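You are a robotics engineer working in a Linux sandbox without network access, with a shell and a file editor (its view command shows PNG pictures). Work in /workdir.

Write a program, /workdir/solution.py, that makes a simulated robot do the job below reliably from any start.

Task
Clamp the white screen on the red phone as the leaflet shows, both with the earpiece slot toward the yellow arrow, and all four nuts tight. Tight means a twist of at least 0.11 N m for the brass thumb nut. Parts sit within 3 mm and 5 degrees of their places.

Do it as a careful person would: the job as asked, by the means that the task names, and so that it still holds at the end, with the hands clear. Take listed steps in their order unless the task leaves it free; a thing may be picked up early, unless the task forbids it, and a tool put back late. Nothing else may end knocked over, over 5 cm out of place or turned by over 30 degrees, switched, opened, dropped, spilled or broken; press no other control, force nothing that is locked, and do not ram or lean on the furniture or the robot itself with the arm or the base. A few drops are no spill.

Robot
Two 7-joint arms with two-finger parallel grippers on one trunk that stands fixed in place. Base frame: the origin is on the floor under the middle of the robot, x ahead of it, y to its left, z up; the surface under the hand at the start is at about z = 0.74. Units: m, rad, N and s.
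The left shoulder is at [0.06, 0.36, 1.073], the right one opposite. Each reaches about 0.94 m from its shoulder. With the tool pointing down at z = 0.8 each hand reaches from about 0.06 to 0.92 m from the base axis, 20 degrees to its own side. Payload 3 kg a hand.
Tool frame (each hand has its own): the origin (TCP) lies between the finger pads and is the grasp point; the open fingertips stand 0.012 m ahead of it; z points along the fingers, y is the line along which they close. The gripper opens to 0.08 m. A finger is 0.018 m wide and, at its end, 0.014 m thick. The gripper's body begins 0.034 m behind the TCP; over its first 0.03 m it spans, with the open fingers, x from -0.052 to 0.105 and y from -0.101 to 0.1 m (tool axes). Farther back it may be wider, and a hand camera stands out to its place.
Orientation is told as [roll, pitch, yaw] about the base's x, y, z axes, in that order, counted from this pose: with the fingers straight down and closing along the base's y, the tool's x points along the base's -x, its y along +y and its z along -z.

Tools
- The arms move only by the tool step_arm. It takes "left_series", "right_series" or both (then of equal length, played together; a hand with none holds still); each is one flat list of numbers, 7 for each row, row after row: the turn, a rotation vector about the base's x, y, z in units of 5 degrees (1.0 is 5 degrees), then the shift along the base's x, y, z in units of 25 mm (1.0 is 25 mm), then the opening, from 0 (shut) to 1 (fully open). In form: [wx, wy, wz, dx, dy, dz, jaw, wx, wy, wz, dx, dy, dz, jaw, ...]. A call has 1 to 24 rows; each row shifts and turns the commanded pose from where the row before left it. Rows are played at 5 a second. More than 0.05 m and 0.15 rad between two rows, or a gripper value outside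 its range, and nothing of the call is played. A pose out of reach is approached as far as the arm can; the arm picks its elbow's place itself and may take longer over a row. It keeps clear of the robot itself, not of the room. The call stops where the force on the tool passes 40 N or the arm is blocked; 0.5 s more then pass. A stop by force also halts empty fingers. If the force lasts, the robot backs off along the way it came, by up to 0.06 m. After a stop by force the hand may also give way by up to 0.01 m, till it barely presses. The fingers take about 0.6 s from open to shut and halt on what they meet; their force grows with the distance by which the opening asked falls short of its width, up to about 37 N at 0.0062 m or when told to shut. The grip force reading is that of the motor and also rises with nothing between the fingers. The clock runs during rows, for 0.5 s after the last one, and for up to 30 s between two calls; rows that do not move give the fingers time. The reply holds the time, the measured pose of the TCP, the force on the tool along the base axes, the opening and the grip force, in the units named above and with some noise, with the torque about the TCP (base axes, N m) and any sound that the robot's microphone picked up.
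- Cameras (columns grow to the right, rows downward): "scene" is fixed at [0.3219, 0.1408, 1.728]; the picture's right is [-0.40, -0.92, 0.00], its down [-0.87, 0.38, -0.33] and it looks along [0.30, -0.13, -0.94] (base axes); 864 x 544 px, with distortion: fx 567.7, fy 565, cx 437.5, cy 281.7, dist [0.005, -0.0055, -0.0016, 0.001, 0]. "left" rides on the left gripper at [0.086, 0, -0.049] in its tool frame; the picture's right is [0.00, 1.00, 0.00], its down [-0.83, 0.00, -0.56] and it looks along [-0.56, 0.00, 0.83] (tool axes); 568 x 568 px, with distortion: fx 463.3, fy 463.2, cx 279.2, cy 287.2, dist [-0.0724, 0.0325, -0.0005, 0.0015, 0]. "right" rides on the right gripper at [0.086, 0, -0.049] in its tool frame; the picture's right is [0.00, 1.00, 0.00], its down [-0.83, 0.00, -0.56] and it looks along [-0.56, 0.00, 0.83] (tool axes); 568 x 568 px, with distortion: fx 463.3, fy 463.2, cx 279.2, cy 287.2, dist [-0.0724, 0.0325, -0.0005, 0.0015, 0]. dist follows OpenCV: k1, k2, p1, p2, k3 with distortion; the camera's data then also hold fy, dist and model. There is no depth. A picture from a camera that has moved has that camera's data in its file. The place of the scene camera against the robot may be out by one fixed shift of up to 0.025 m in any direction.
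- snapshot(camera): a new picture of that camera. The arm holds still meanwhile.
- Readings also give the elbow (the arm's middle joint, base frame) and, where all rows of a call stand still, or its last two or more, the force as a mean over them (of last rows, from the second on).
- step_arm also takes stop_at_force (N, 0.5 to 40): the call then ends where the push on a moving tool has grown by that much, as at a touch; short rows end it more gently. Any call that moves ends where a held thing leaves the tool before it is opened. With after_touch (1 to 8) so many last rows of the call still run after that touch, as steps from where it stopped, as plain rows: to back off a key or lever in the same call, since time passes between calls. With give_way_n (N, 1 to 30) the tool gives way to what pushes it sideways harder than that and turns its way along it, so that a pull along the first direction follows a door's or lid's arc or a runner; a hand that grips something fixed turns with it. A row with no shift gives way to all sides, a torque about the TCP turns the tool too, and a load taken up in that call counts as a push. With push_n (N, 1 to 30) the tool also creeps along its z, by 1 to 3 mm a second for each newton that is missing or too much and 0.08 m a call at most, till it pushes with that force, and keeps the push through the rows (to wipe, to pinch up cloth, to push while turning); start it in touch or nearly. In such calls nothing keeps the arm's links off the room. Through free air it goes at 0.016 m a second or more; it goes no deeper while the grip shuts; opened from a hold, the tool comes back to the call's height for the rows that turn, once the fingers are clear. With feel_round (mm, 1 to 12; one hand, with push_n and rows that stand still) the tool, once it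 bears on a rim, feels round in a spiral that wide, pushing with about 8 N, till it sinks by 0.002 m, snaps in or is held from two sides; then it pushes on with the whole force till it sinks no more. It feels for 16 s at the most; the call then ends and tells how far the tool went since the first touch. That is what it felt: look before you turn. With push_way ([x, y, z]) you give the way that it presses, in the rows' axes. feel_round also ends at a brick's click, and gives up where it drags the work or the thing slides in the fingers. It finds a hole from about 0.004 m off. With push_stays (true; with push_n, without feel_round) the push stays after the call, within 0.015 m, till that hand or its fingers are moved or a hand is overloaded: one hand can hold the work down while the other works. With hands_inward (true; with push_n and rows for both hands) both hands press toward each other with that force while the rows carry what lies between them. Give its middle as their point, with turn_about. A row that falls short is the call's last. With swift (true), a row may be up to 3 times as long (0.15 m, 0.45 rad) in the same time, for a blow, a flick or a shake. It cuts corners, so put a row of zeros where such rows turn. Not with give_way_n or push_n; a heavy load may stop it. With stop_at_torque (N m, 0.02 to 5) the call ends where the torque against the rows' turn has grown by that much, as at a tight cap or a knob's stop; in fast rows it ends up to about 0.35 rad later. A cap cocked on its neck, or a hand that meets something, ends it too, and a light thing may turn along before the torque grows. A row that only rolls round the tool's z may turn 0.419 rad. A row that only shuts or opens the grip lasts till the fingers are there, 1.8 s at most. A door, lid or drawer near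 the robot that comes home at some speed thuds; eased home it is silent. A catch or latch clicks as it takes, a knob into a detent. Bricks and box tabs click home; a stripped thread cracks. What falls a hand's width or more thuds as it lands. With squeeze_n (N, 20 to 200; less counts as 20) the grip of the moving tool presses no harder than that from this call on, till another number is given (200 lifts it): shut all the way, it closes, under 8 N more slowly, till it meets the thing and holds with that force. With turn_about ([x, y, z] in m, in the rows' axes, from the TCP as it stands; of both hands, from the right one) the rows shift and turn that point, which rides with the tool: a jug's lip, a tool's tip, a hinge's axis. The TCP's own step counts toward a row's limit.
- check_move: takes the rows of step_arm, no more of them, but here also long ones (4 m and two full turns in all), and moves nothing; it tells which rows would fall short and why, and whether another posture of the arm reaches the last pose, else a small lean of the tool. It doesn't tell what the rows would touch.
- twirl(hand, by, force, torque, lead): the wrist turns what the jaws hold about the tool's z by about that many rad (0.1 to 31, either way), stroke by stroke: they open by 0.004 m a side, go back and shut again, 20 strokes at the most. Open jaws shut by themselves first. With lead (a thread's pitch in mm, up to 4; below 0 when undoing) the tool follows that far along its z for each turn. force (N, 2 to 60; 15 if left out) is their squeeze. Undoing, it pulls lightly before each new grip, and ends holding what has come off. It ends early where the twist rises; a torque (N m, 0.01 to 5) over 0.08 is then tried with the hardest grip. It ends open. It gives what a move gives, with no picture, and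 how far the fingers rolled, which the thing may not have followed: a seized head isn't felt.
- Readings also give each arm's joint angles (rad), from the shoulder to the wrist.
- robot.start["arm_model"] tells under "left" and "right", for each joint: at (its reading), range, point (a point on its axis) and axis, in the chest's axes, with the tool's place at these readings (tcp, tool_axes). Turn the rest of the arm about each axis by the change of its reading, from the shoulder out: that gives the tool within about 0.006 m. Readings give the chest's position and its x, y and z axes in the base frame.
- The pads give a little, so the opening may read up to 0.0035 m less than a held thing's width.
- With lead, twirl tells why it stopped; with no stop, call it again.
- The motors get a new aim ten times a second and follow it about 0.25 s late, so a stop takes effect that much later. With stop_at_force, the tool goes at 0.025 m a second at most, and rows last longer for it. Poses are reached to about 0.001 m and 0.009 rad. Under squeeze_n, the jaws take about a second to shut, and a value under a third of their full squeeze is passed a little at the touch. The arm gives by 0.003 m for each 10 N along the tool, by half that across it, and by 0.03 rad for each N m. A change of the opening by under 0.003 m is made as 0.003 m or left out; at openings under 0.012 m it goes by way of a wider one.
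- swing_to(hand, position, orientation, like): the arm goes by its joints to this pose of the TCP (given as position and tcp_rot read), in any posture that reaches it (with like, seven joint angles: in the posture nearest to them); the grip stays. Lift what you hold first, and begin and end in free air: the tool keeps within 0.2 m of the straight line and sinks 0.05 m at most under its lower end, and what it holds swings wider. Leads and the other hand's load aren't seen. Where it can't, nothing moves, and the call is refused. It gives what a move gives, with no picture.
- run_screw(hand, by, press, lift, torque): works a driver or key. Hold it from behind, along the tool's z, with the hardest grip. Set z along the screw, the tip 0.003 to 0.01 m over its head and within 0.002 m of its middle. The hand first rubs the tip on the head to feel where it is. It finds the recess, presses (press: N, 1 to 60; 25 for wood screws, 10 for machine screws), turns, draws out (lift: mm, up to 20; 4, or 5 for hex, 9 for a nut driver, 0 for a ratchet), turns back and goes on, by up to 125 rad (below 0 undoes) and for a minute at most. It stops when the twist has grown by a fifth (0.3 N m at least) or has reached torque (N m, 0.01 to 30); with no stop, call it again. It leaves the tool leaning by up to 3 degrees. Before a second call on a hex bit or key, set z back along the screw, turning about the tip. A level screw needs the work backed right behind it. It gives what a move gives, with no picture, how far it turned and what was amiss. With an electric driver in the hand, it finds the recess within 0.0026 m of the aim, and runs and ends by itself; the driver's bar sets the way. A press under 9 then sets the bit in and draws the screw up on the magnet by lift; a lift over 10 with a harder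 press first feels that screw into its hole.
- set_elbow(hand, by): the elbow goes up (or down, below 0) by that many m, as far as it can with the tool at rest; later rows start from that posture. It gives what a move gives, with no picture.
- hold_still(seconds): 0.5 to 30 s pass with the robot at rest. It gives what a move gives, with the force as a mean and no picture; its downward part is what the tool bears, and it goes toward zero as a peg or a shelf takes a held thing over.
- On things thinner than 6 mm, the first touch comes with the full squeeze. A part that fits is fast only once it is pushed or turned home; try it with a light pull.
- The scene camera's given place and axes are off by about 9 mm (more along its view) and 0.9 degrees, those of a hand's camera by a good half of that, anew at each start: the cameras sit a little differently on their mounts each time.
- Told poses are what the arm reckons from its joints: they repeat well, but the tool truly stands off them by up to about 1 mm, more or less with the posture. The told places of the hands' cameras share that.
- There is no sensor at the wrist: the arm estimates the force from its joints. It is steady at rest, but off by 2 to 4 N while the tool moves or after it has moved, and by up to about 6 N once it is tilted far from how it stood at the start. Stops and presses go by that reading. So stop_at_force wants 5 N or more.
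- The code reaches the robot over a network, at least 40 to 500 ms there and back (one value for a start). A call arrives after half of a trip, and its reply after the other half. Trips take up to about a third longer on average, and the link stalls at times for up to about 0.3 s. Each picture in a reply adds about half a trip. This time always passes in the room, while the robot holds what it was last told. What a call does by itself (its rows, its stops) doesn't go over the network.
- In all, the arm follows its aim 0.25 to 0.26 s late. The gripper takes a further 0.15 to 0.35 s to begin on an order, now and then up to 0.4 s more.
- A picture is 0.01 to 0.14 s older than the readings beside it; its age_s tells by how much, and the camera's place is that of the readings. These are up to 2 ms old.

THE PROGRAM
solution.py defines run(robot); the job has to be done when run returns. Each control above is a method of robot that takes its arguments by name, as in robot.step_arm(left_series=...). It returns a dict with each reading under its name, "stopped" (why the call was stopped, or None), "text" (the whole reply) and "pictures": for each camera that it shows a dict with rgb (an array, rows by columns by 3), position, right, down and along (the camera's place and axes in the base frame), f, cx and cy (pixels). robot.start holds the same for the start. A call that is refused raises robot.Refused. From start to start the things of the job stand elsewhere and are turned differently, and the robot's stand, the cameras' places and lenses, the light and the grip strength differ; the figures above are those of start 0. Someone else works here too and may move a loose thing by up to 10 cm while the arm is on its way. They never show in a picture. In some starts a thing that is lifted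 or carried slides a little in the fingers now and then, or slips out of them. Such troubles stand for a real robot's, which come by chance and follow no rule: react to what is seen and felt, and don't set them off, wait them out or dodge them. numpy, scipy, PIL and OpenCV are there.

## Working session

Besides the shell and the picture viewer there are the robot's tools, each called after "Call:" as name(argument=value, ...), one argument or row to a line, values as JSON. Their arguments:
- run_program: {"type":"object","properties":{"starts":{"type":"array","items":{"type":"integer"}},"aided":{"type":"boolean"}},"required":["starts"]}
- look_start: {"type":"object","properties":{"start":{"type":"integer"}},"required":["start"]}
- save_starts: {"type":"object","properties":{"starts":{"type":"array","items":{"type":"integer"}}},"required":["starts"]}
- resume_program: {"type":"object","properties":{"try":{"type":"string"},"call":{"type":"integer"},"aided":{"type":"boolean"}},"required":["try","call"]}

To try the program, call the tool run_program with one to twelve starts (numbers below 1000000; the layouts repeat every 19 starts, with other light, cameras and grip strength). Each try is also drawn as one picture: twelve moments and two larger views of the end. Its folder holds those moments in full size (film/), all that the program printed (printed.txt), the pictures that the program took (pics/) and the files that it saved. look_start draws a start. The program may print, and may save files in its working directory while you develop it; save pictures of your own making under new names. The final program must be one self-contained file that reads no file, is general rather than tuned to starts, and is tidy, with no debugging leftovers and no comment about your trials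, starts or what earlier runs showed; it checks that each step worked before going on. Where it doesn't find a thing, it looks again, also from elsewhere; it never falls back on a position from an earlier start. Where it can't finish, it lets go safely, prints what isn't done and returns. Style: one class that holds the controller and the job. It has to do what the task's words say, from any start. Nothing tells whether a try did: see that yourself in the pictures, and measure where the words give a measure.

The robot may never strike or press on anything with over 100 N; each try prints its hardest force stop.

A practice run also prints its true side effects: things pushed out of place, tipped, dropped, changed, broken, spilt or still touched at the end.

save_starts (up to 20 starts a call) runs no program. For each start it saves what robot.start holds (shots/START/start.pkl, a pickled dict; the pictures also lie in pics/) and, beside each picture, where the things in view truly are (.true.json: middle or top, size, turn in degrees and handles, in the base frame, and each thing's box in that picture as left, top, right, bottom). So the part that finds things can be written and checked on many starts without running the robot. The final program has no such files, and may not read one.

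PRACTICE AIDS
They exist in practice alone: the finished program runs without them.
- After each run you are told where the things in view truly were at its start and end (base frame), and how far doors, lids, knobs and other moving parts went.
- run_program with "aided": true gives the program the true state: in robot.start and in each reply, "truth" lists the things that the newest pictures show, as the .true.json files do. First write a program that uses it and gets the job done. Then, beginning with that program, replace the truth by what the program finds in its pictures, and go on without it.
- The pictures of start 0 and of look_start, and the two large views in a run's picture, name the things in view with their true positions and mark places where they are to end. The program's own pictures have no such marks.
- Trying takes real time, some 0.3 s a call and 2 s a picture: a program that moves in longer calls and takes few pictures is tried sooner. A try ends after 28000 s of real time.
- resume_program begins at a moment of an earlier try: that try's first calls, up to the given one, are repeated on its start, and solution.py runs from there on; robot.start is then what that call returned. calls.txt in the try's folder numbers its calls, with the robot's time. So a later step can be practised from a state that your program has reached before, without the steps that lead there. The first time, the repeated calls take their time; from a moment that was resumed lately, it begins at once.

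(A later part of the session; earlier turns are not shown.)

Call:
run_program(
  starts=[18,4,13,1,2],
  aided=true,
)

```text
start 18: the program ran to its end; ended at 52 s after 35 calls; force stops 1, the hardest at 40 N; side effects: none; picture: runs/009_start18/film.png
truly, at the start (base frame, m): green rubber pad middle [0.759, 0.305, 0.756], turned -90.0 degrees; red phone body middle [0.659, -0.105, 0.758], turned -90.0 degrees; white phone screen middle [0.659, 0.305, 0.756], turned -90.0 degrees; orange rubber pad middle [0.759, -0.105, 0.756], turned -90.0 degrees; aluminium pressure plate middle [0.859, 0.305, 0.758], turned -90.0 degrees; black clamp bar middle [0.867, -0.199, 0.75], turned -94.0 degrees; black clamp bar middle [0.862, -0.064, 0.75], turned 170.0 degrees; brass thumb nut middle [0.66, 0.139, 0.753], turned 39.0 degrees; brass thumb nut middle [0.605, 0.049, 0.753], turned -133.0 degrees; brass thumb nut middle [0.558, 0.101, 0.747], turned 62.0 degrees; brass thumb nut middle [0.602, -0.161, 0.753], turned 111.0 degrees; blue screen clamp middle [0.769, 0.1, 0.777], turned -90.0 degrees; black barrel plug middle [0.558, -0.404, 0.745], turned -90.0 degrees; black lead middle [0.452, -0.43, 0.742]
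truly, at the end (base frame, m): green rubber pad middle [0.759, 0.305, 0.756], turned -90.0 degrees; red phone body middle [0.659, -0.105, 0.758], turned -90.0 degrees; white phone screen middle [0.659, 0.305, 0.756], turned -90.0 degrees; orange rubber pad middle [0.759, -0.105, 0.756], turned -90.0 degrees; aluminium pressure plate middle [0.502, 0.304, 0.744], turned -90.0 degrees; black clamp bar middle [0.867, -0.199, 0.75], turned -95.0 degrees; black clamp bar middle [0.862, -0.064, 0.75], turned 170.0 degrees; brass thumb nut middle [0.66, 0.139, 0.753], turned 39.0 degrees; brass thumb nut middle [0.605, 0.049, 0.753], turned -133.0 degrees; brass thumb nut middle [0.558, 0.101, 0.747], turned 62.0 degrees; brass thumb nut middle [0.602, -0.161, 0.753], turned 111.0 degrees; black barrel plug middle [0.558, -0.456, 0.745], turned -90.0 degrees; black lead middle [0.452, -0.43, 0.742]; black barrel plug middle [0.558, -0.404, 0.745], turned -90.0 degrees; blue slim plug middle [0.557, -0.52, 0.744], turned -90.0 degrees; blue lead middle [0.452, -0.546, 0.742]
ched; short by 0.01 m and 0.0 rad; no clear posture reaches the last pose from here; it does with the tool turned by [0.0, -0.524, 0.017] rad about the base axes)', 'left hand would fall short': 'row 1 (row 1: the arm is stretched; short by 0.01 m and 0.0 rad; no clear posture reaches the last pose from here; it does with the tool turned by [0.0, -0.524, 0.017] rad about the base axes)', 'pictures': {}}
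{'stopped': None, 'text': 'every row is in reach', 'every row is in reach': '', 'pictures': {}}
go [0.69 0.1  0.85] left t 20.8 [0.6907, 0.0996, 0.85] [0.006, -0.007, -0.002] F [-0.7, -1.0, 1.6] M [0.14, -0.06, 0.07] gap 0.0 20.9 
go [0.695 0.1   0.762] left t 23.1 [0.6956, 0.0998, 0.7624] [0.0, 0.004, 0.005] F [-0.3, -1.0, 1.4] M [0.14, -0.03, -0.02] gap 0.0 21.1 
   TRUTH [0.769, 0.1, 0.777] -90.0 0
go [0.71  0.1   0.762] left t 26.6 [0.7041, 0.0999, 0.7622] [-0.003, 0.005, -0.005] F [-17.8, 0.4, 6.1] M [0.22, -0.35, 0.0] gap 0.0 20.9 
   TRUTH [0.769, 0.1, 0.777] -90.0 0
go [0.69 0.1  0.85] left t 29.3 [0.6948, 0.1004, 0.8503] [0.002, -0.011, 0.005] F [-2.1, -1.4, 0.1] M [0.14, -0.28, 0.06] gap 0.0 21.4 
go [0.859 0.347 0.85 ] left t 32.8 [0.8595, 0.3465, 0.8513] [-0.009, 0.002, -1.574] F [0.0, -0.6, 2.1] M [0.0, 0.1, 0.16] gap 0.0792 0.1 
go [0.859  0.347  0.7655] left t 37.1 [0.858, 0.348, 0.7641] [0.004, 0.007, -1.569] F [-1.5, 0.3, 0.0] M [-0.07, -0.11, 0.08] gap 0.0792 0.0 
go [0.859  0.347  0.7655] left t 38.1 [0.8595, 0.3463, 0.7662] [0.0, 0.0, -1.569] F [-1.3, 0.2, 0.7] M [-0.06, -0.16, 0.01] gap 0.0792 0.0 
[-0.082, 1.421, 0.304, 0.557, -0.323, 1.192, -1.482]
grip left t 40.3 [0.8589, 0.3468, 0.7662] [0.002, -0.002, -1.569] F [-1.5, -0.3, 1.9] M [0.1, -0.08, 0.04] gap 0.0576 28.6 
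go [0.85  0.347 0.79 ] left t 42.8 [0.8508, 0.3468, 0.7896] [-0.002, 0.0, -1.576] F [0.5, -0.2, 0.5] M [0.09, 0.03, 0.07] gap 0.0576 27.8 
   TRUTH [0.851, 0.304, 0.781] -91.0 0
go [0.5   0.347 0.79 ] left t 46.6 [0.4986, 0.3466, 0.7896] [0.004, -0.003, -1.568] F [0.1, -2.1, -1.2] M [0.36, -0.06, 0.14] gap 0.0576 27.4 
   TRUTH [0.5, 0.304, 0.782] -90.0 0
go [0.5   0.347 0.75 ] left t 50.4 [0.5015, 0.3465, 0.7524] [0.0, -0.002, -1.569] F [-0.3, -2.0, 0.6] M [0.37, 0.01, 0.07] gap 0.0576 28.4 stopped in row 8 (left hand): the force on the tool passed its limit at 40 N (the readings are from after the stop); the commanded pose is now the measured one
grip left t 52.1 [0.5015, 0.3465, 0.7525] [0.0, -0.002, -1.569] F [-0.5, -1.8, 0.5] M [0.28, -0.09, 0.06] gap 0.0796 0.1

start 4: the program ran to its end; ended at 20 s after 20 calls; force stops 0; side effects: none; picture: runs/009_start4/film.png
truly, at the start (base frame, m): green rubber pad middle [0.659, 0.205, 0.756], turned -90.0 degrees; red phone body middle [0.559, -0.205, 0.758], turned -90.0 degrees; white phone screen middle [0.559, 0.205, 0.756], turned -90.0 degrees; orange rubber pad middle [0.659, -0.205, 0.756], turned -90.0 degrees; aluminium pressure plate middle [0.759, 0.205, 0.758], turned -90.0 degrees; black clamp bar middle [0.781, -0.074, 0.75], turned 168.0 degrees; black clamp bar middle [0.811, -0.31, 0.75], turned -144.0 degrees; brass thumb nut middle [0.416, -0.05, 0.747], turned 88.0 degrees; brass thumb nut middle [0.768, 0.045, 0.753], turned -105.0 degrees; brass thumb nut middle [0.593, 0.118, 0.753], turned -169.0 degrees; brass thumb nut middle [0.492, -0.124, 0.75], turned 145.0 degrees; blue screen clamp middle [0.669, 0.0, 0.777], turned -90.0 degrees; grey work board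 middle [0.759, 0.0, 0.747], turned -90.0 degrees
truly, at the end (base frame, m): green rubber pad middle [0.659, 0.205, 0.756], turned -90.0 degrees; red phone body middle [0.559, -0.205, 0.758], turned -90.0 degrees; white phone screen middle [0.559, 0.205, 0.756], turned -90.0 degrees; orange rubber pad middle [0.659, -0.205, 0.756], turned -90.0 degrees; aluminium pressure plate middle [0.759, 0.205, 0.758], turned -90.0 degrees; black clamp bar middle [0.779, -0.12, 0.75], turned 161.0 degrees; black clamp bar middle [0.811, -0.31, 0.75], turned -144.0 degrees; brass thumb nut middle [0.416, -0.05, 0.747], turned 88.0 degrees; brass thumb nut middle [0.768, 0.045, 0.753], turned -105.0 degrees; brass thumb nut middle [0.593, 0.118, 0.753], turned -169.0 degrees; brass thumb nut middle [0.492, -0.124, 0.75], turned 145.0 degrees; grey work board middle [0.759, 0.0, 0.747], turned -90.0 degrees; blue screen clamp middle [0.669, 0.0, 0.777], turned -90.0 degrees; leaflet middle [0.918, 0.0, 0.879], turned -90.0 degrees
go [0.5  0.45 1.  ] left t 1.9 [0.4999, 0.4499, 1.0009] [-0.002, -0.002, 0.0] F [-0.3, 2.8, 1.6] M [-0.45, -0.29, 0.06] gap 0.08 0.1 
go [ 0.775 -0.074  0.85 ] right t 4.7 [0.7744, -0.0738, 0.8507] [0.028, -0.138, -0.211] F [0.2, -0.8, -0.6] M [0.07, -0.05, -0.01] gap 0.048 0.1 
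   TRUTH [0.781, -0.074, 0.75] 168.0 0
go [ 0.781 -0.074  0.785] right t 6.9 [0.7813, -0.0738, 0.7846] [0.0, -0.136, -0.206] F [0.8, -0.2, 1.2] M [-0.07, -0.03, 0.03] gap 0.048 0.2 
go [ 0.781 -0.074  0.76 ] right t 9.3 [0.7822, -0.0737, 0.7685] [0.0, -0.136, -0.208] F [1.4, -0.3, 2.1] M [-0.02, 0.16, 0.0] gap 0.048 0.1 stopped in row 8 (right hand): the force on the tool changed by as much as was asked; the commanded pose now lies on the row's line, as far along as the tool got
   TRUTH [0.781, -0.074, 0.75] 168.0 0
rows right t 12.0 [0.7826, -0.1216, 0.7684] [0.002, -0.141, -0.208] F [0.9, 5.7, 4.6] M [-0.29, 0.16, 0.0] gap 0.0475 0.1 
[]
   TRUTH [0.782, -0.116, 0.75] 168.0 0
rows right t 14.2 [0.7692, -0.1236, 0.7682] [0.0, -0.145, -0.209] F [3.9, 0.9, 7.6] M [-0.07, 0.29, 0.11] gap 0.048 0.0 
   TRUTH [0.772, -0.118, 0.751] 168.0 8
rows right t 16.8 [0.7666, -0.1226, 0.7681] [0.012, -0.138, -0.646] F [-2.5, 0.7, 6.7] M [0.22, 0.09, 0.21] gap 0.0478 0.1 
   TRUTH [0.779, -0.12, 0.75] 161.0 0
go [ 0.7666 -0.1226  0.8181] right t 18.9 [0.767, -0.124, 0.8143] [0.003, -0.138, -0.644] F [1.1, -0.5, -1.0] M [-0.01, 0.03, -0.02] gap 0.048 0.1 
   TRUTH [0.779, -0.12, 0.75] 161.0 0

start 13: the program ran to its end; ended at 14 s after 26 calls; force stops 0; side effects: none; picture: runs/009_start13/film.png
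truly, at the start (base frame, m): green rubber pad middle [0.659, 0.255, 0.756], turned -90.0 degrees; red phone body middle [0.559, -0.155, 0.758], turned -90.0 degrees; white phone screen middle [0.559, 0.255, 0.756], turned -90.0 degrees; orange rubber pad middle [0.659, -0.155, 0.756], turned -90.0 degrees; aluminium pressure plate middle [0.759, 0.255, 0.758], turned -90.0 degrees; black clamp bar middle [0.723, -0.116, 0.75], turned -177.0 degrees; black clamp bar middle [0.489, -0.234, 0.748], turned 178.0 degrees; brass thumb nut middle [0.768, 0.158, 0.753], turned -66.0 degrees; brass thumb nut middle [0.451, 0.148, 0.747], turned 26.0 degrees; brass thumb nut middle [0.569, 0.039, 0.753], turned 11.0 degrees; brass thumb nut middle [0.769, -0.236, 0.753], turned 47.0 degrees; blue screen clamp middle [0.669, 0.05, 0.777], turned -90.0 degrees; black lead middle [0.352, -0.48, 0.742]; grey work board middle [0.759, 0.05, 0.747], turned -90.0 degrees; blue slim plug middle [0.457, -0.57, 0.744], turned -90.0 degrees
truly, at the end (base frame, m): green rubber pad middle [0.659, 0.255, 0.756], turned -90.0 degrees; red phone body middle [0.559, -0.155, 0.758], turned -90.0 degrees; white phone screen middle [0.559, 0.255, 0.756], turned -90.0 degrees; orange rubber pad middle [0.659, -0.155, 0.756], turned -90.0 degrees; aluminium pressure plate middle [0.759, 0.255, 0.758], turned -90.0 degrees; black clamp bar middle [0.723, -0.116, 0.75], turned -177.0 degrees; black clamp bar middle [0.488, -0.234, 0.748], turned -9.0 degrees; brass thumb nut middle [0.768, 0.158, 0.753], turned -66.0 degrees; brass thumb nut middle [0.451, 0.148, 0.747], turned 26.0 degrees; brass thumb nut middle [0.569, 0.039, 0.753], turned 11.0 degrees; brass thumb nut middle [0.769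, -0.236, 0.753], turned 47.0 degrees; black barrel plug middle [0.458, -0.454, 0.745], turned -90.0 degrees; black barrel plug middle [0.458, -0.506, 0.745], turned -90.0 degrees; black lead middle [0.352, -0.48, 0.742]; blue slim plug middle [0.457, -0.57, 0.744], turned -90.0 degrees; blue screen clamp middle [0.669, 0.05, 0.777], turned -90.0 degrees
go [0.5  0.45 1.  ] left t 1.4 [0.4995, 0.4503, 1.0001] [-0.002, 0.002, -0.005] F [1.4, 0.5, 0.6] M [-0.06, 0.31, -0.2] gap 0.0799 0.1 
go [ 0.489 -0.234  0.82 ] right t 3.0 [0.4889, -0.2333, 0.8205] [0.0, -0.001, 0.004] F [-1.4, -0.8, 1.1] M [-0.01, -0.09, -0.06] gap 0.048 0.1 
   TRUTH [0.489, -0.234, 0.748] 178.0 90
go [ 0.489 -0.234  0.82 ] right t 4.1 [0.4896, -0.2344, 0.8195] [0.0, -0.002, -0.005] F [-1.9, -1.4, 0.9] M [0.09, -0.16, -0.03] gap 0.048 0.2 
   TRUTH [0.489, -0.234, 0.748] 178.0 90
go [ 0.489 -0.234  0.785] right t 5.1 [0.4886, -0.2349, 0.7849] [0.0, 0.004, -0.032] F [-1.7, -2.0, 0.3] M [0.17, -0.18, -0.05] gap 0.048 0.1 
go [ 0.489 -0.234  0.76 ] right t 7.3 [0.4888, -0.2335, 0.7685] [0.0, 0.004, -0.032] F [-1.1, -1.4, 0.1] M [0.23, 0.03, 0.02] gap 0.048 0.2 stopped in row 8 (right hand): the force on the tool changed by as much as was asked; the commanded pose now lies on the row's line, as far along as the tool got
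   TRUTH [0.489, -0.234, 0.748] -110.0 90
rows right t 8.6 [0.484, -0.2335, 0.7685] [0.0, 0.004, -0.032] F [-0.5, 0.3, 0.7] M [0.08, 0.02, -0.09] gap 0.048 0.0 
   TRUTH [0.489, -0.234, 0.748] 0.0 90
rows right t 9.8 [0.4786, -0.2341, 0.7685] [0.0, 0.004, -0.032] F [-0.1, -1.0, -0.4] M [0.14, 0.09, 0.01] gap 0.048 0.1 
   TRUTH [0.488, -0.234, 0.748] -180.0 90
rows right t 11.1 [0.4743, -0.2335, 0.7685] [0.0, 0.004, -0.032] F [-0.3, -1.2, 0.5] M [0.07, -0.02, 0.01] gap 0.048 0.1 
   TRUTH [0.488, -0.234, 0.748] -170.0 90
rows right t 12.3 [0.4685, -0.2334, 0.7687] [0.0, 0.004, -0.032] F [-0.8, 0.2, 0.5] M [-0.01, -0.05, -0.09] gap 0.048 0.1 
   TRUTH [0.488, -0.234, 0.748] -9.0 90
go [ 0.4685 -0.2334  0.8187] right t 13.6 [0.4686, -0.2342, 0.818] [0.0, 0.0, -0.033] F [-0.4, -2.4, -1.6] M [0.13, -0.03, 0.01] gap 0.048 0.0 
   TRUTH [0.488, -0.234, 0.748] -9.0 90

start 1: the program ran to its end; ended at 48 s after 36 calls; force stops 0; side effects: none; picture: runs/009_start1/film.png
truly, at the start (base frame, m): green rubber pad middle [0.759, 0.355, 0.756], turned -90.0 degrees; red phone body middle [0.659, -0.055, 0.758], turned -90.0 degrees; white phone screen middle [0.659, 0.355, 0.756], turned -90.0 degrees; orange rubber pad middle [0.759, -0.055, 0.756], turned -90.0 degrees; aluminium pressure plate middle [0.859, 0.355, 0.758], turned -90.0 degrees; black clamp bar middle [0.873, -0.077, 0.75], turned 175.0 degrees; black clamp bar middle [0.818, -0.178, 0.75], turned 177.0 degrees; brass thumb nut middle [0.615, 0.105, 0.753], turned 0.0 degrees; brass thumb nut middle [0.863, 0.107, 0.753], turned 28.0 degrees; brass thumb nut middle [0.683, 0.232, 0.753], turned 41.0 degrees; brass thumb nut middle [0.58, -0.004, 0.751], turned 95.0 degrees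; red lead middle [0.452, -0.612, 0.742]; blue lead middle [0.453, -0.496, 0.742]; red slim plug middle [0.557, -0.586, 0.744], turned -90.0 degrees; blue wide plug middle [0.558, -0.522, 0.744], turned -90.0 degrees; red wide plug middle [0.558, -0.638, 0.744], turned -90.0 degrees
truly, at the end (base frame, m): green rubber pad middle [0.759, 0.355, 0.756], turned -90.0 degrees; red phone body middle [0.659, -0.055, 0.758], turned -90.0 degrees; white phone screen middle [0.659, 0.355, 0.756], turned -90.0 degrees; orange rubber pad middle [0.759, -0.055, 0.756], turned -90.0 degrees; aluminium pressure plate middle [0.859, 0.355, 0.758], turned -90.0 degrees; black clamp bar middle [0.873, -0.077, 0.75], turned 175.0 degrees; black clamp bar middle [0.818, -0.178, 0.75], turned 177.0 degrees; brass thumb nut middle [0.615, 0.105, 0.753], turned 0.0 degrees; brass thumb nut middle [0.863, 0.107, 0.753], turned 28.0 degrees; brass thumb nut middle [0.683, 0.232, 0.753], turned 41.0 degrees; blue screen clamp middle [0.769, 0.15, 0.777], turned -90.0 degrees; grey work board middle [0.859, 0.15, 0.747], turned -90.0 degrees; leaflet middle [1.018, 0.15, 0.879], turned -90.0 degrees
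] F [0.5, 1.9, 2.4] M [-0.07, -0.1, -0.08] gap 0.0398 0.1 
grip right t 16.8 [0.5788, -0.0041, 0.7568] [0.005, 0.658, 3.14] F [1.1, 3.9, 3.9] M [-0.1, -0.06, -0.15] gap 0.0221 20.8 
   TRUTH [0.579, -0.005, 0.751] 92.0 90
go [ 0.53  -0.054  0.811] right t 19.0 [0.5299, -0.0551, 0.8099] [-0.002, 0.665, 3.138] F [0.6, 3.4, -1.0] M [-0.23, -0.19, -0.2] gap 0.0218 20.9 
go [ 0.5   -0.054  0.791] right t 21.5 [0.5004, -0.0535, 0.7912] [-0.002, -0.342, -3.138] F [0.9, -2.4, -1.1] M [0.33, 0.03, 0.05] gap 0.0218 21.0 
   TRUTH [0.497, -0.054, 0.786] 110.0 33
go [ 0.5   -0.054  0.741] right t 25.2 [0.5006, -0.0539, 0.7561] [-0.001, -0.344, -3.136] F [-0.8, -1.8, 1.3] M [0.19, -0.1, -0.04] gap 0.0218 21.1 stopped in row 11 (right hand): the force on the tool changed by as much as was asked; the commanded pose now lies on the row's line, as far along as the tool got
   TRUTH [0.497, -0.054, 0.751] 110.0 33
grip right t 27.6 [0.5006, -0.0537, 0.7562] [0.005, -0.347, -3.138] F [-0.2, -2.3, 0.3] M [0.32, -0.01, 0.06] gap 0.0398 0.0 
   TRUTH [0.503, -0.054, 0.747] 113.0 0
go [ 0.5   -0.054  0.851] right t 29.7 [0.4997, -0.054, 0.8513] [-0.007, -0.351, 3.14] F [0.3, -2.5, -2.3] M [0.28, 0.2, -0.07] gap 0.0398 0.1 
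   TRUTH [0.503, -0.054, 0.747] 113.0 0
go [ 0.7  -0.15  0.85] right t 33.9 [0.7001, -0.15, 0.8495] [0.002, -0.003, 1.571] F [0.2, -0.4, -1.0] M [-0.02, -0.03, 0.04] gap 0.0398 0.1 
go [ 0.75 -0.1   0.85] right t 37.2 [0.7497, -0.1014, 0.8498] [0.005, -0.344, -0.089] F [0.0, -0.5, -0.9] M [0.21, -0.15, -0.04] gap 0.0479 0.0 
go [ 0.866 -0.082  0.8  ] right t 39.0 [0.8654, -0.0812, 0.7999] [-0.007, -0.353, -0.084] F [0.6, 0.2, -0.9] M [-0.02, -0.11, -0.1] gap 0.0479 0.0 
[0.428, 1.311, -0.162, 0.756, -0.019, 0.77, 0.508]
go [ 0.866 -0.082  0.76 ] right t 42.3 [0.8659, -0.082, 0.7698] [-0.002, -0.346, -0.086] F [0.4, 1.0, 0.7] M [0.03, 0.05, -0.05] gap 0.0479 0.0 stopped in row 12 (right hand): the force on the tool changed by as much as was asked; the commanded pose now lies on the row's line, as far along as the tool got
   TRUTH [0.873, -0.077, 0.75] 175.0 0
[0.408, 1.44, -0.155, 0.592, -0.014, 0.805, 0.506]
rows right t 45.1 [0.8231, -0.0825, 0.7621] [0.005, -0.358, -0.092] F [7.7, 1.3, 4.6] M [0.03, -0.02, -0.22] gap 0.0479 0.1 
[]
   TRUTH [0.873, -0.077, 0.75] 175.0 0
go [ 0.8031 -0.0825  0.8121] right t 47.0 [0.8004, -0.0815, 0.8065] [-0.002, -0.354, -0.091] F [0.8, 0.9, -1.1] M [0.14, -0.14, -0.11] gap 0.0479 0.0 
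   TRUTH [0.873, -0.077, 0.75] 175.0 0

start 2: the program ran to its end; ended at 35 s after 34 calls; force stops 0; side effects: none; picture: runs/009_start2/film.png
truly, at the start (base frame, m): green rubber pad middle [0.659, 0.255, 0.756], turned -90.0 degrees; red phone body middle [0.559, -0.155, 0.758], turned -90.0 degrees; white phone screen middle [0.559, 0.255, 0.756], turned -90.0 degrees; orange rubber pad middle [0.659, -0.155, 0.756], turned -90.0 degrees; aluminium pressure plate middle [0.759, 0.255, 0.758], turned -90.0 degrees; black clamp bar middle [0.684, -0.274, 0.75], turned -90.0 degrees; black clamp bar middle [0.489, -0.224, 0.748], turned 12.0 degrees; brass thumb nut middle [0.773, 0.093, 0.753], turned 6.0 degrees; brass thumb nut middle [0.486, 0.042, 0.75], turned 80.0 degrees; brass thumb nut middle [0.556, 0.087, 0.753], turned -108.0 degrees; brass thumb nut middle [0.79, -0.236, 0.754], turned -140.0 degrees; blue screen clamp middle [0.669, 0.05, 0.777], turned -90.0 degrees; grey work board middle [0.759, 0.05, 0.747], turned -90.0 degrees; leaflet middle [0.918, 0.05, 0.879], turned -90.0 degrees; black barrel plug middle [0.458, -0.454, 0.745], turned -90.0 degrees
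truly, at the end (base frame, m): green rubber pad middle [0.659, 0.255, 0.756], turned -90.0 degrees; red phone body middle [0.559, -0.155, 0.758], turned -90.0 degrees; white phone screen middle [0.559, 0.255, 0.756], turned -90.0 degrees; orange rubber pad middle [0.659, -0.155, 0.756], turned -90.0 degrees; aluminium pressure plate middle [0.759, 0.255, 0.758], turned -90.0 degrees; black clamp bar middle [0.684, -0.274, 0.75], turned -90.0 degrees; black clamp bar middle [0.44, -0.223, 0.744], turned 12.0 degrees; brass thumb nut middle [0.773, 0.093, 0.753], turned 6.0 degrees; brass thumb nut middle [0.433, -0.008, 0.747], turned 67.0 degrees; brass thumb nut middle [0.556, 0.087, 0.753], turned -108.0 degrees; brass thumb nut middle [0.79, -0.236, 0.753], turned -140.0 degrees; black barrel plug middle [0.458, -0.454, 0.745], turned -90.0 degrees; black lead middle [0.352, -0.48, 0.742]; black barrel plug middle [0.458, -0.506, 0.745], turned -90.0 degrees; blue slim plug middle [0.457, -0.57, 0.744], turned -90.0 degrees; blue screen clamp middle [0.669, 0.05, 0.777], turned -90.0 degrees
0.316, -0.173] F [-0.3, -0.4, -0.5] M [0.13, -0.14, 0.1] gap 0.0228 31.2 
   TRUTH [0.486, 0.043, 0.75] 71.0 38
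go [ 0.436 -0.008  0.79 ] right t 11.8 [0.4365, -0.0081, 0.7894] [0.002, 0.4, -0.171] F [0.5, -2.2, -0.8] M [0.34, 0.12, 0.01] gap 0.0228 31.1 
   TRUTH [0.433, -0.007, 0.785] 68.0 3
go [ 0.436 -0.008  0.74 ] right t 15.1 [0.4363, -0.008, 0.7547] [0.0, 0.398, -0.171] F [0.7, -1.3, 1.4] M [0.16, 0.12, 0.19] gap 0.0228 31.1 stopped in row 11 (right hand): the force on the tool changed by as much as was asked; the commanded pose now lies on the row's line, as far along as the tool got
grip right t 16.6 [0.4364, -0.008, 0.7547] [0.0, 0.398, -0.171] F [1.3, -1.1, 0.4] M [0.19, 0.13, 0.19] gap 0.0396 0.1 
   TRUTH [0.433, -0.008, 0.747] 67.0 0
go [ 0.436 -0.008  0.85 ] right t 18.3 [0.4364, -0.0084, 0.85] [-0.003, 0.405, -0.183] F [1.1, -1.7, -1.0] M [0.15, 0.15, -0.04] gap 0.0396 0.0 
   TRUTH [0.433, -0.008, 0.747] 67.0 0
go [ 0.489 -0.224  0.82 ] right t 22.7 [0.489, -0.2247, 0.8196] [-0.004, 0.002, 1.787] F [0.2, -0.9, -1.2] M [0.05, 0.05, 0.09] gap 0.0396 0.0 
   TRUTH [0.489, -0.224, 0.748] 12.0 13
go [ 0.489 -0.224  0.778] right t 24.2 [0.489, -0.2233, 0.7782] [0.005, 0.003, 1.775] F [-0.3, -0.5, 0.2] M [0.17, -0.13, 0.15] gap 0.0396 0.1 
go [ 0.489 -0.224  0.748] right t 26.2 [0.4893, -0.2237, 0.7584] [-0.002, -0.005, 1.775] F [0.0, 0.4, -0.3] M [-0.06, -0.07, 0.15] gap 0.0396 0.1 stopped in row 7 (right hand): the force on the tool changed by as much as was asked; the commanded pose now lies on the row's line, as far along as the tool got
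grip right t 27.6 [0.4892, -0.2237, 0.7585] [-0.002, -0.005, 1.784] F [-0.3, -0.3, -0.1] M [-0.04, -0.07, 0.1] gap 0.0151 31.2 
   TRUTH [0.489, -0.224, 0.75] 12.0 3
go [ 0.489 -0.224  0.788] right t 28.9 [0.4883, -0.2248, 0.7875] [0.0, 0.003, 1.775] F [0.5, -0.4, -1.4] M [0.07, 0.0, -0.06] gap 0.0151 30.9 
   TRUTH [0.489, -0.225, 0.78] 12.0 4
go [ 0.439 -0.224  0.788] right t 30.4 [0.4394, -0.224, 0.7882] [-0.004, 0.003, 1.782] F [2.4, -0.2, -1.4] M [0.12, 0.21, 0.16] gap 0.0151 31.2 
go [ 0.439 -0.224  0.748] right t 33.5 [0.4405, -0.2234, 0.7524] [0.003, -0.012, 1.784] F [1.0, -0.9, 1.0] M [-0.04, 0.06, 0.08] gap 0.0151 31.3 stopped in row 11 (right hand): the force on the tool changed by as much as was asked; the commanded pose now lies on the row's line, as far along as the tool got
grip right t 34.9 [0.4395, -0.2234, 0.7524] [0.004, -0.004, 1.784] F [0.6, 0.0, -0.2] M [0.01, 0.03, 0.0] gap 0.0403 0.1
```

```bash
cd /workdir; ls; ls dev runs; cat dev/lib0.py; head -30 runs/009_start18/printed.txt
```

```text
dev
pics
runs
shots
solution.py
start0
dev:
__pycache__
a.png
b.png
cal0.npy
fit0.py
lib0.py
m0.png
m1.png
m2.png
m3.png
m4.png
mont.py
t1.py

runs:
002_start0
003_start0
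005_start1
005_start13
005_start2
006_start0
007_start0
008_start0
009_start1
009_start13
009_start18
009_start2
009_start4
import numpy as np, time, os, sys, pickle
from scipy.spatial.transform import Rotation as Rot
R0=np.diag([-1.,1,-1])
np.set_printoptions(precision=4,suppress=True,linewidth=150)
def ori(yaw=0,pitch=0,roll=0):
    return Rot.from_euler('xyz',[roll,pitch,yaw]).as_matrix()@R0
class B:
    def __init__(s,r):
        s.r=r; s.last=r.start; s.jaw={'left':1,'right':1}; s.shots=[]
    def pose(s,h):
        return np.array(s.last[h+'_position']),Rot.from_euler('xyz',s.last[h+'_tcp_rot']).as_matrix()@R0
    def show(s,h,tag=''):
        l=s.last
        print(tag,h,'t',l['t'],l[h+'_position'],l[h+'_tcp_rot'],'F',l[h+'_ft_force'],'M',l[h+'_moment'],'gap',l[h+'_finger_gap'],l[h+'_finger_force'],l['stopped'] or '')
    def rows(s,h,rows,tag='rows',**k):
        s.last=s.r.step_arm(**{h+'_series':[float(x) for r in rows for x in r]},**k); s.show(h,tag)
    def go(s,h,p,R,jaw=None,step=.04,**k):
        if jaw is not None: s.jaw[h]=jaw
        p0,Ra=s.pose(h)
        d=np.array(p)-p0; w=Rot.from_matrix(R@Ra.T).as_rotvec()
        n=int(max(np.ceil(np.linalg.norm(d)/step),np.ceil(np.linalg.norm(w)/.13),1))
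        row=list(w/n/np.radians(5))+list(d/n/.025)+[s.jaw[h]]
        while n>0:
            s.rows(h,[row]*min(n,24),'go %s'%np.array(p),**k); n-=24
    def grip(s,h,jaw,**k):
        s.jaw[h]=jaw; s.rows(h,[[0]*6+[jaw]]*2,'grip',**k)
    def snap(s,c):
        o=s.r.snapshot(camera=c); s.shots.append(dict(cam=c,pic=o['pictures'][c],state={k:v for k,v in s.last.items() if k not in('pictures',)},truth=o.get('truth')))
        return o
    def save(s): pickle.dump(s.shots,open('shots.pkl','wb'))
def settle(b,h,p,R,tol=.0004,n=5):
    for i in range(n):
        p0,Ra=b.pose(h)
        if np.linalg.norm(p0-p)<tol and np.linalg.norm(Rot.from_matrix(R@Ra.T).as_rotvec())<.008: return
        b.go(h,p,R)
def extra(b):
    return [l for l in b.last['text'].split('\n') if not l.startswith(('left_','right_','chest','t:','left j','right j'))]
go [ 0.5  -0.45  1.  ] right t 2.3 [0.5, -0.4502, 1.0] [0.004, 0.001, 0.0] F [-0.4, -0.5, -0.8] M [0.19, -0.08, -0.04] gap 0.08 0.1 
go [0.75 0.1  0.85] left t 5.0 [0.7506, 0.0997, 0.8504] [0.002, 0.004, 0.0] F [0.2, -0.8, 1.0] M [0.03, -0.02, -0.02] gap 0.08 0.1 
go [0.811 0.064 0.825] left t 6.8 [0.8103, 0.0633, 0.8241] [-0.002, -0.002, 0.0] F [-2.0, 1.2, 0.3] M [-0.11, -0.28, 0.0] gap 0.08 0.0 
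rows left t 8.1 [0.8105, 0.064, 0.8245] [-0.002, -0.003, 0.0] F [-2.0, 1.1, 0.4] M [-0.1, -0.31, -0.01] gap 0.08 0.0 
0 [0.346, 1.377, 0.11, 0.464, -0.112, 1.3, 0.396] []
go [0.811 0.064 0.825] left t 9.1 [0.8103, 0.0635, 0.8245] [-0.007, -0.014, 0.0] F [-1.0, 0.7, 1.1] M [0.05, -0.11, 0.02] gap 0.08 0.1 
rows left t 10.5 [0.8107, 0.0637, 0.8247] [-0.008, -0.014, 0.0] F [-0.7, 0.6, 1.0] M [0.06, -0.06, 0.04] gap 0.08 0.0 
1 [0.328, 1.292, 0.127, 0.625, -0.127, 1.215, 0.407] []
go [0.811 0.064 0.825] left t 11.6 [0.8119, 0.0638, 0.8255] [-0.011, -0.033, 0.0] F [-1.1, -0.1, 0.9] M [0.06, -0.16, -0.07] gap 0.08 0.0 
rows left t 12.8 [0.8117, 0.0639, 0.8253] [-0.011, -0.033, 0.0] F [-1.1, -0.1, 1.0] M [0.09, -0.15, -0.05] gap 0.08 0.1 
2 [0.325, 1.25, 0.126, 0.705, -0.133, 1.157, 0.412] []
go [0.811 0.064 0.825] left t 13.9 [0.8114, 0.0642, 0.8249] [-0.019, -0.049, 0.0] F [-0.5, 0.0, 0.8] M [0.06, -0.04, 0.04] gap 0.08 0.1 
rows left t 15.2 [0.8114, 0.0641, 0.8248] [-0.019, -0.049, 0.0] F [-0.5, 0.0, 0.8] M [0.06, -0.03, 0.02] gap 0.08 0.0 
3 [0.318, 1.211, 0.127, 0.782, -0.133, 1.103, 0.415] []
go [0.811 0.064 0.825] left t 16.4 [0.8102, 0.0648, 0.8248] [-0.028, -0.063, 0.0] F [-0.6, 0.0, 1.1] M [0.15, 0.01, 0.03] gap 0.08 0.0 
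rows left t 17.6 [0.8101, 0.0645, 0.8247] [-0.028, -0.063, 0.0] F [-0.6, 0.0, 1.2] M [0.14, -0.02, 0.03] gap 0.08 0.0 
4 [0.311, 1.175, 0.131, 0.855, -0.134, 1.049, 0.419] []
{'stopped': None, 'text': 'left hand would fall short: row 1 (row 1: the arm is stretched; short by 0.01 m and 0.0 rad; no clear posture reaches the last pose from here; it does with the tool turned by [0.0, -0.524, 0.017] rad about the base axes)', 'left hand would fall short': 'row 1 (row 1: the arm is stretched; short by 0.01 m and 0.0 rad; no clear posture reaches the last pose from here; it does with the tool turned by [0.0, -0.524, 0.017] rad about the base axes)', 'pictures': {}}
{'stopped': None, 'text': 'every row is in reach', 'every row is in reach': '', 'pictures': {}}
go [0.69 0.1  0.85] left t 20.8 [0.6907, 0.0996, 0.85] [0.006, -0.007, -0.002] F [-0.7, -1.0, 1.6] M [0.14, -0.06, 0.07] gap 0.0 20.9 
go [0.695 0.1   0.762] left t 23.1 [0.6956, 0.0998, 0.7624] [0.0, 0.004, 0.005] F [-0.3, -1.0, 1.4] M [0.14, -0.03, -0.02] gap 0.0 21.1 
   TRUTH [0.769, 0.1, 0.777] -90.0 0
go [0.71  0.1   0.762] left t 26.6 [0.7041, 0.0999, 0.7622] [-0.003, 0.005, -0.005] F [-17.8, 0.4, 6.1] M [0.22, -0.35, 0.0] gap 0.0 20.9 
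   TRUTH [0.769, 0.1, 0.777] -90.0 0
go [0.69 0.1  0.85] left t 29.3 [0.6948, 0.1004, 0.8503] [0.002, -0.011, 0.005] F [-2.1, -1.4, 0.1] M [0.14, -0.28, 0.06] gap 0.0 21.4 
go [0.859 0.347 0.85 ] left t 32.8 [0.8595, 0.3465, 0.8513] [-0.009, 0.002, -1.574] F [0.0, -0.6, 2.1] M [0.0, 0.1, 0.16] gap 0.0792 0.1 
go [0.859  0.347  0.7655] left t 37.1 [0.858, 0.348, 0.7641] [0.004, 0.007, -1.569] F [-1.5, 0.3, 0.0] M [-0.07, -0.11, 0.08] gap 0.0792 0.0 
go [0.859  0.347  0.7655] left t 38.1 [0.8595, 0.3463, 0.7662] [0.0, 0.0, -1.569] F [-1.3, 0.2, 0.7] M [-0.06, -0.16, 0.01] gap 0.0792 0.0 
[-0.082, 1.421, 0.304, 0.557, -0.323, 1.192, -1.482]
grip left t 40.3 [0.8589, 0.3468, 0.7662] [0.002, -0.002, -1.569] F [-1.5, -0.3, 1.9] M [0.1, -0.08, 0.04] gap 0.0576 28.6 
```

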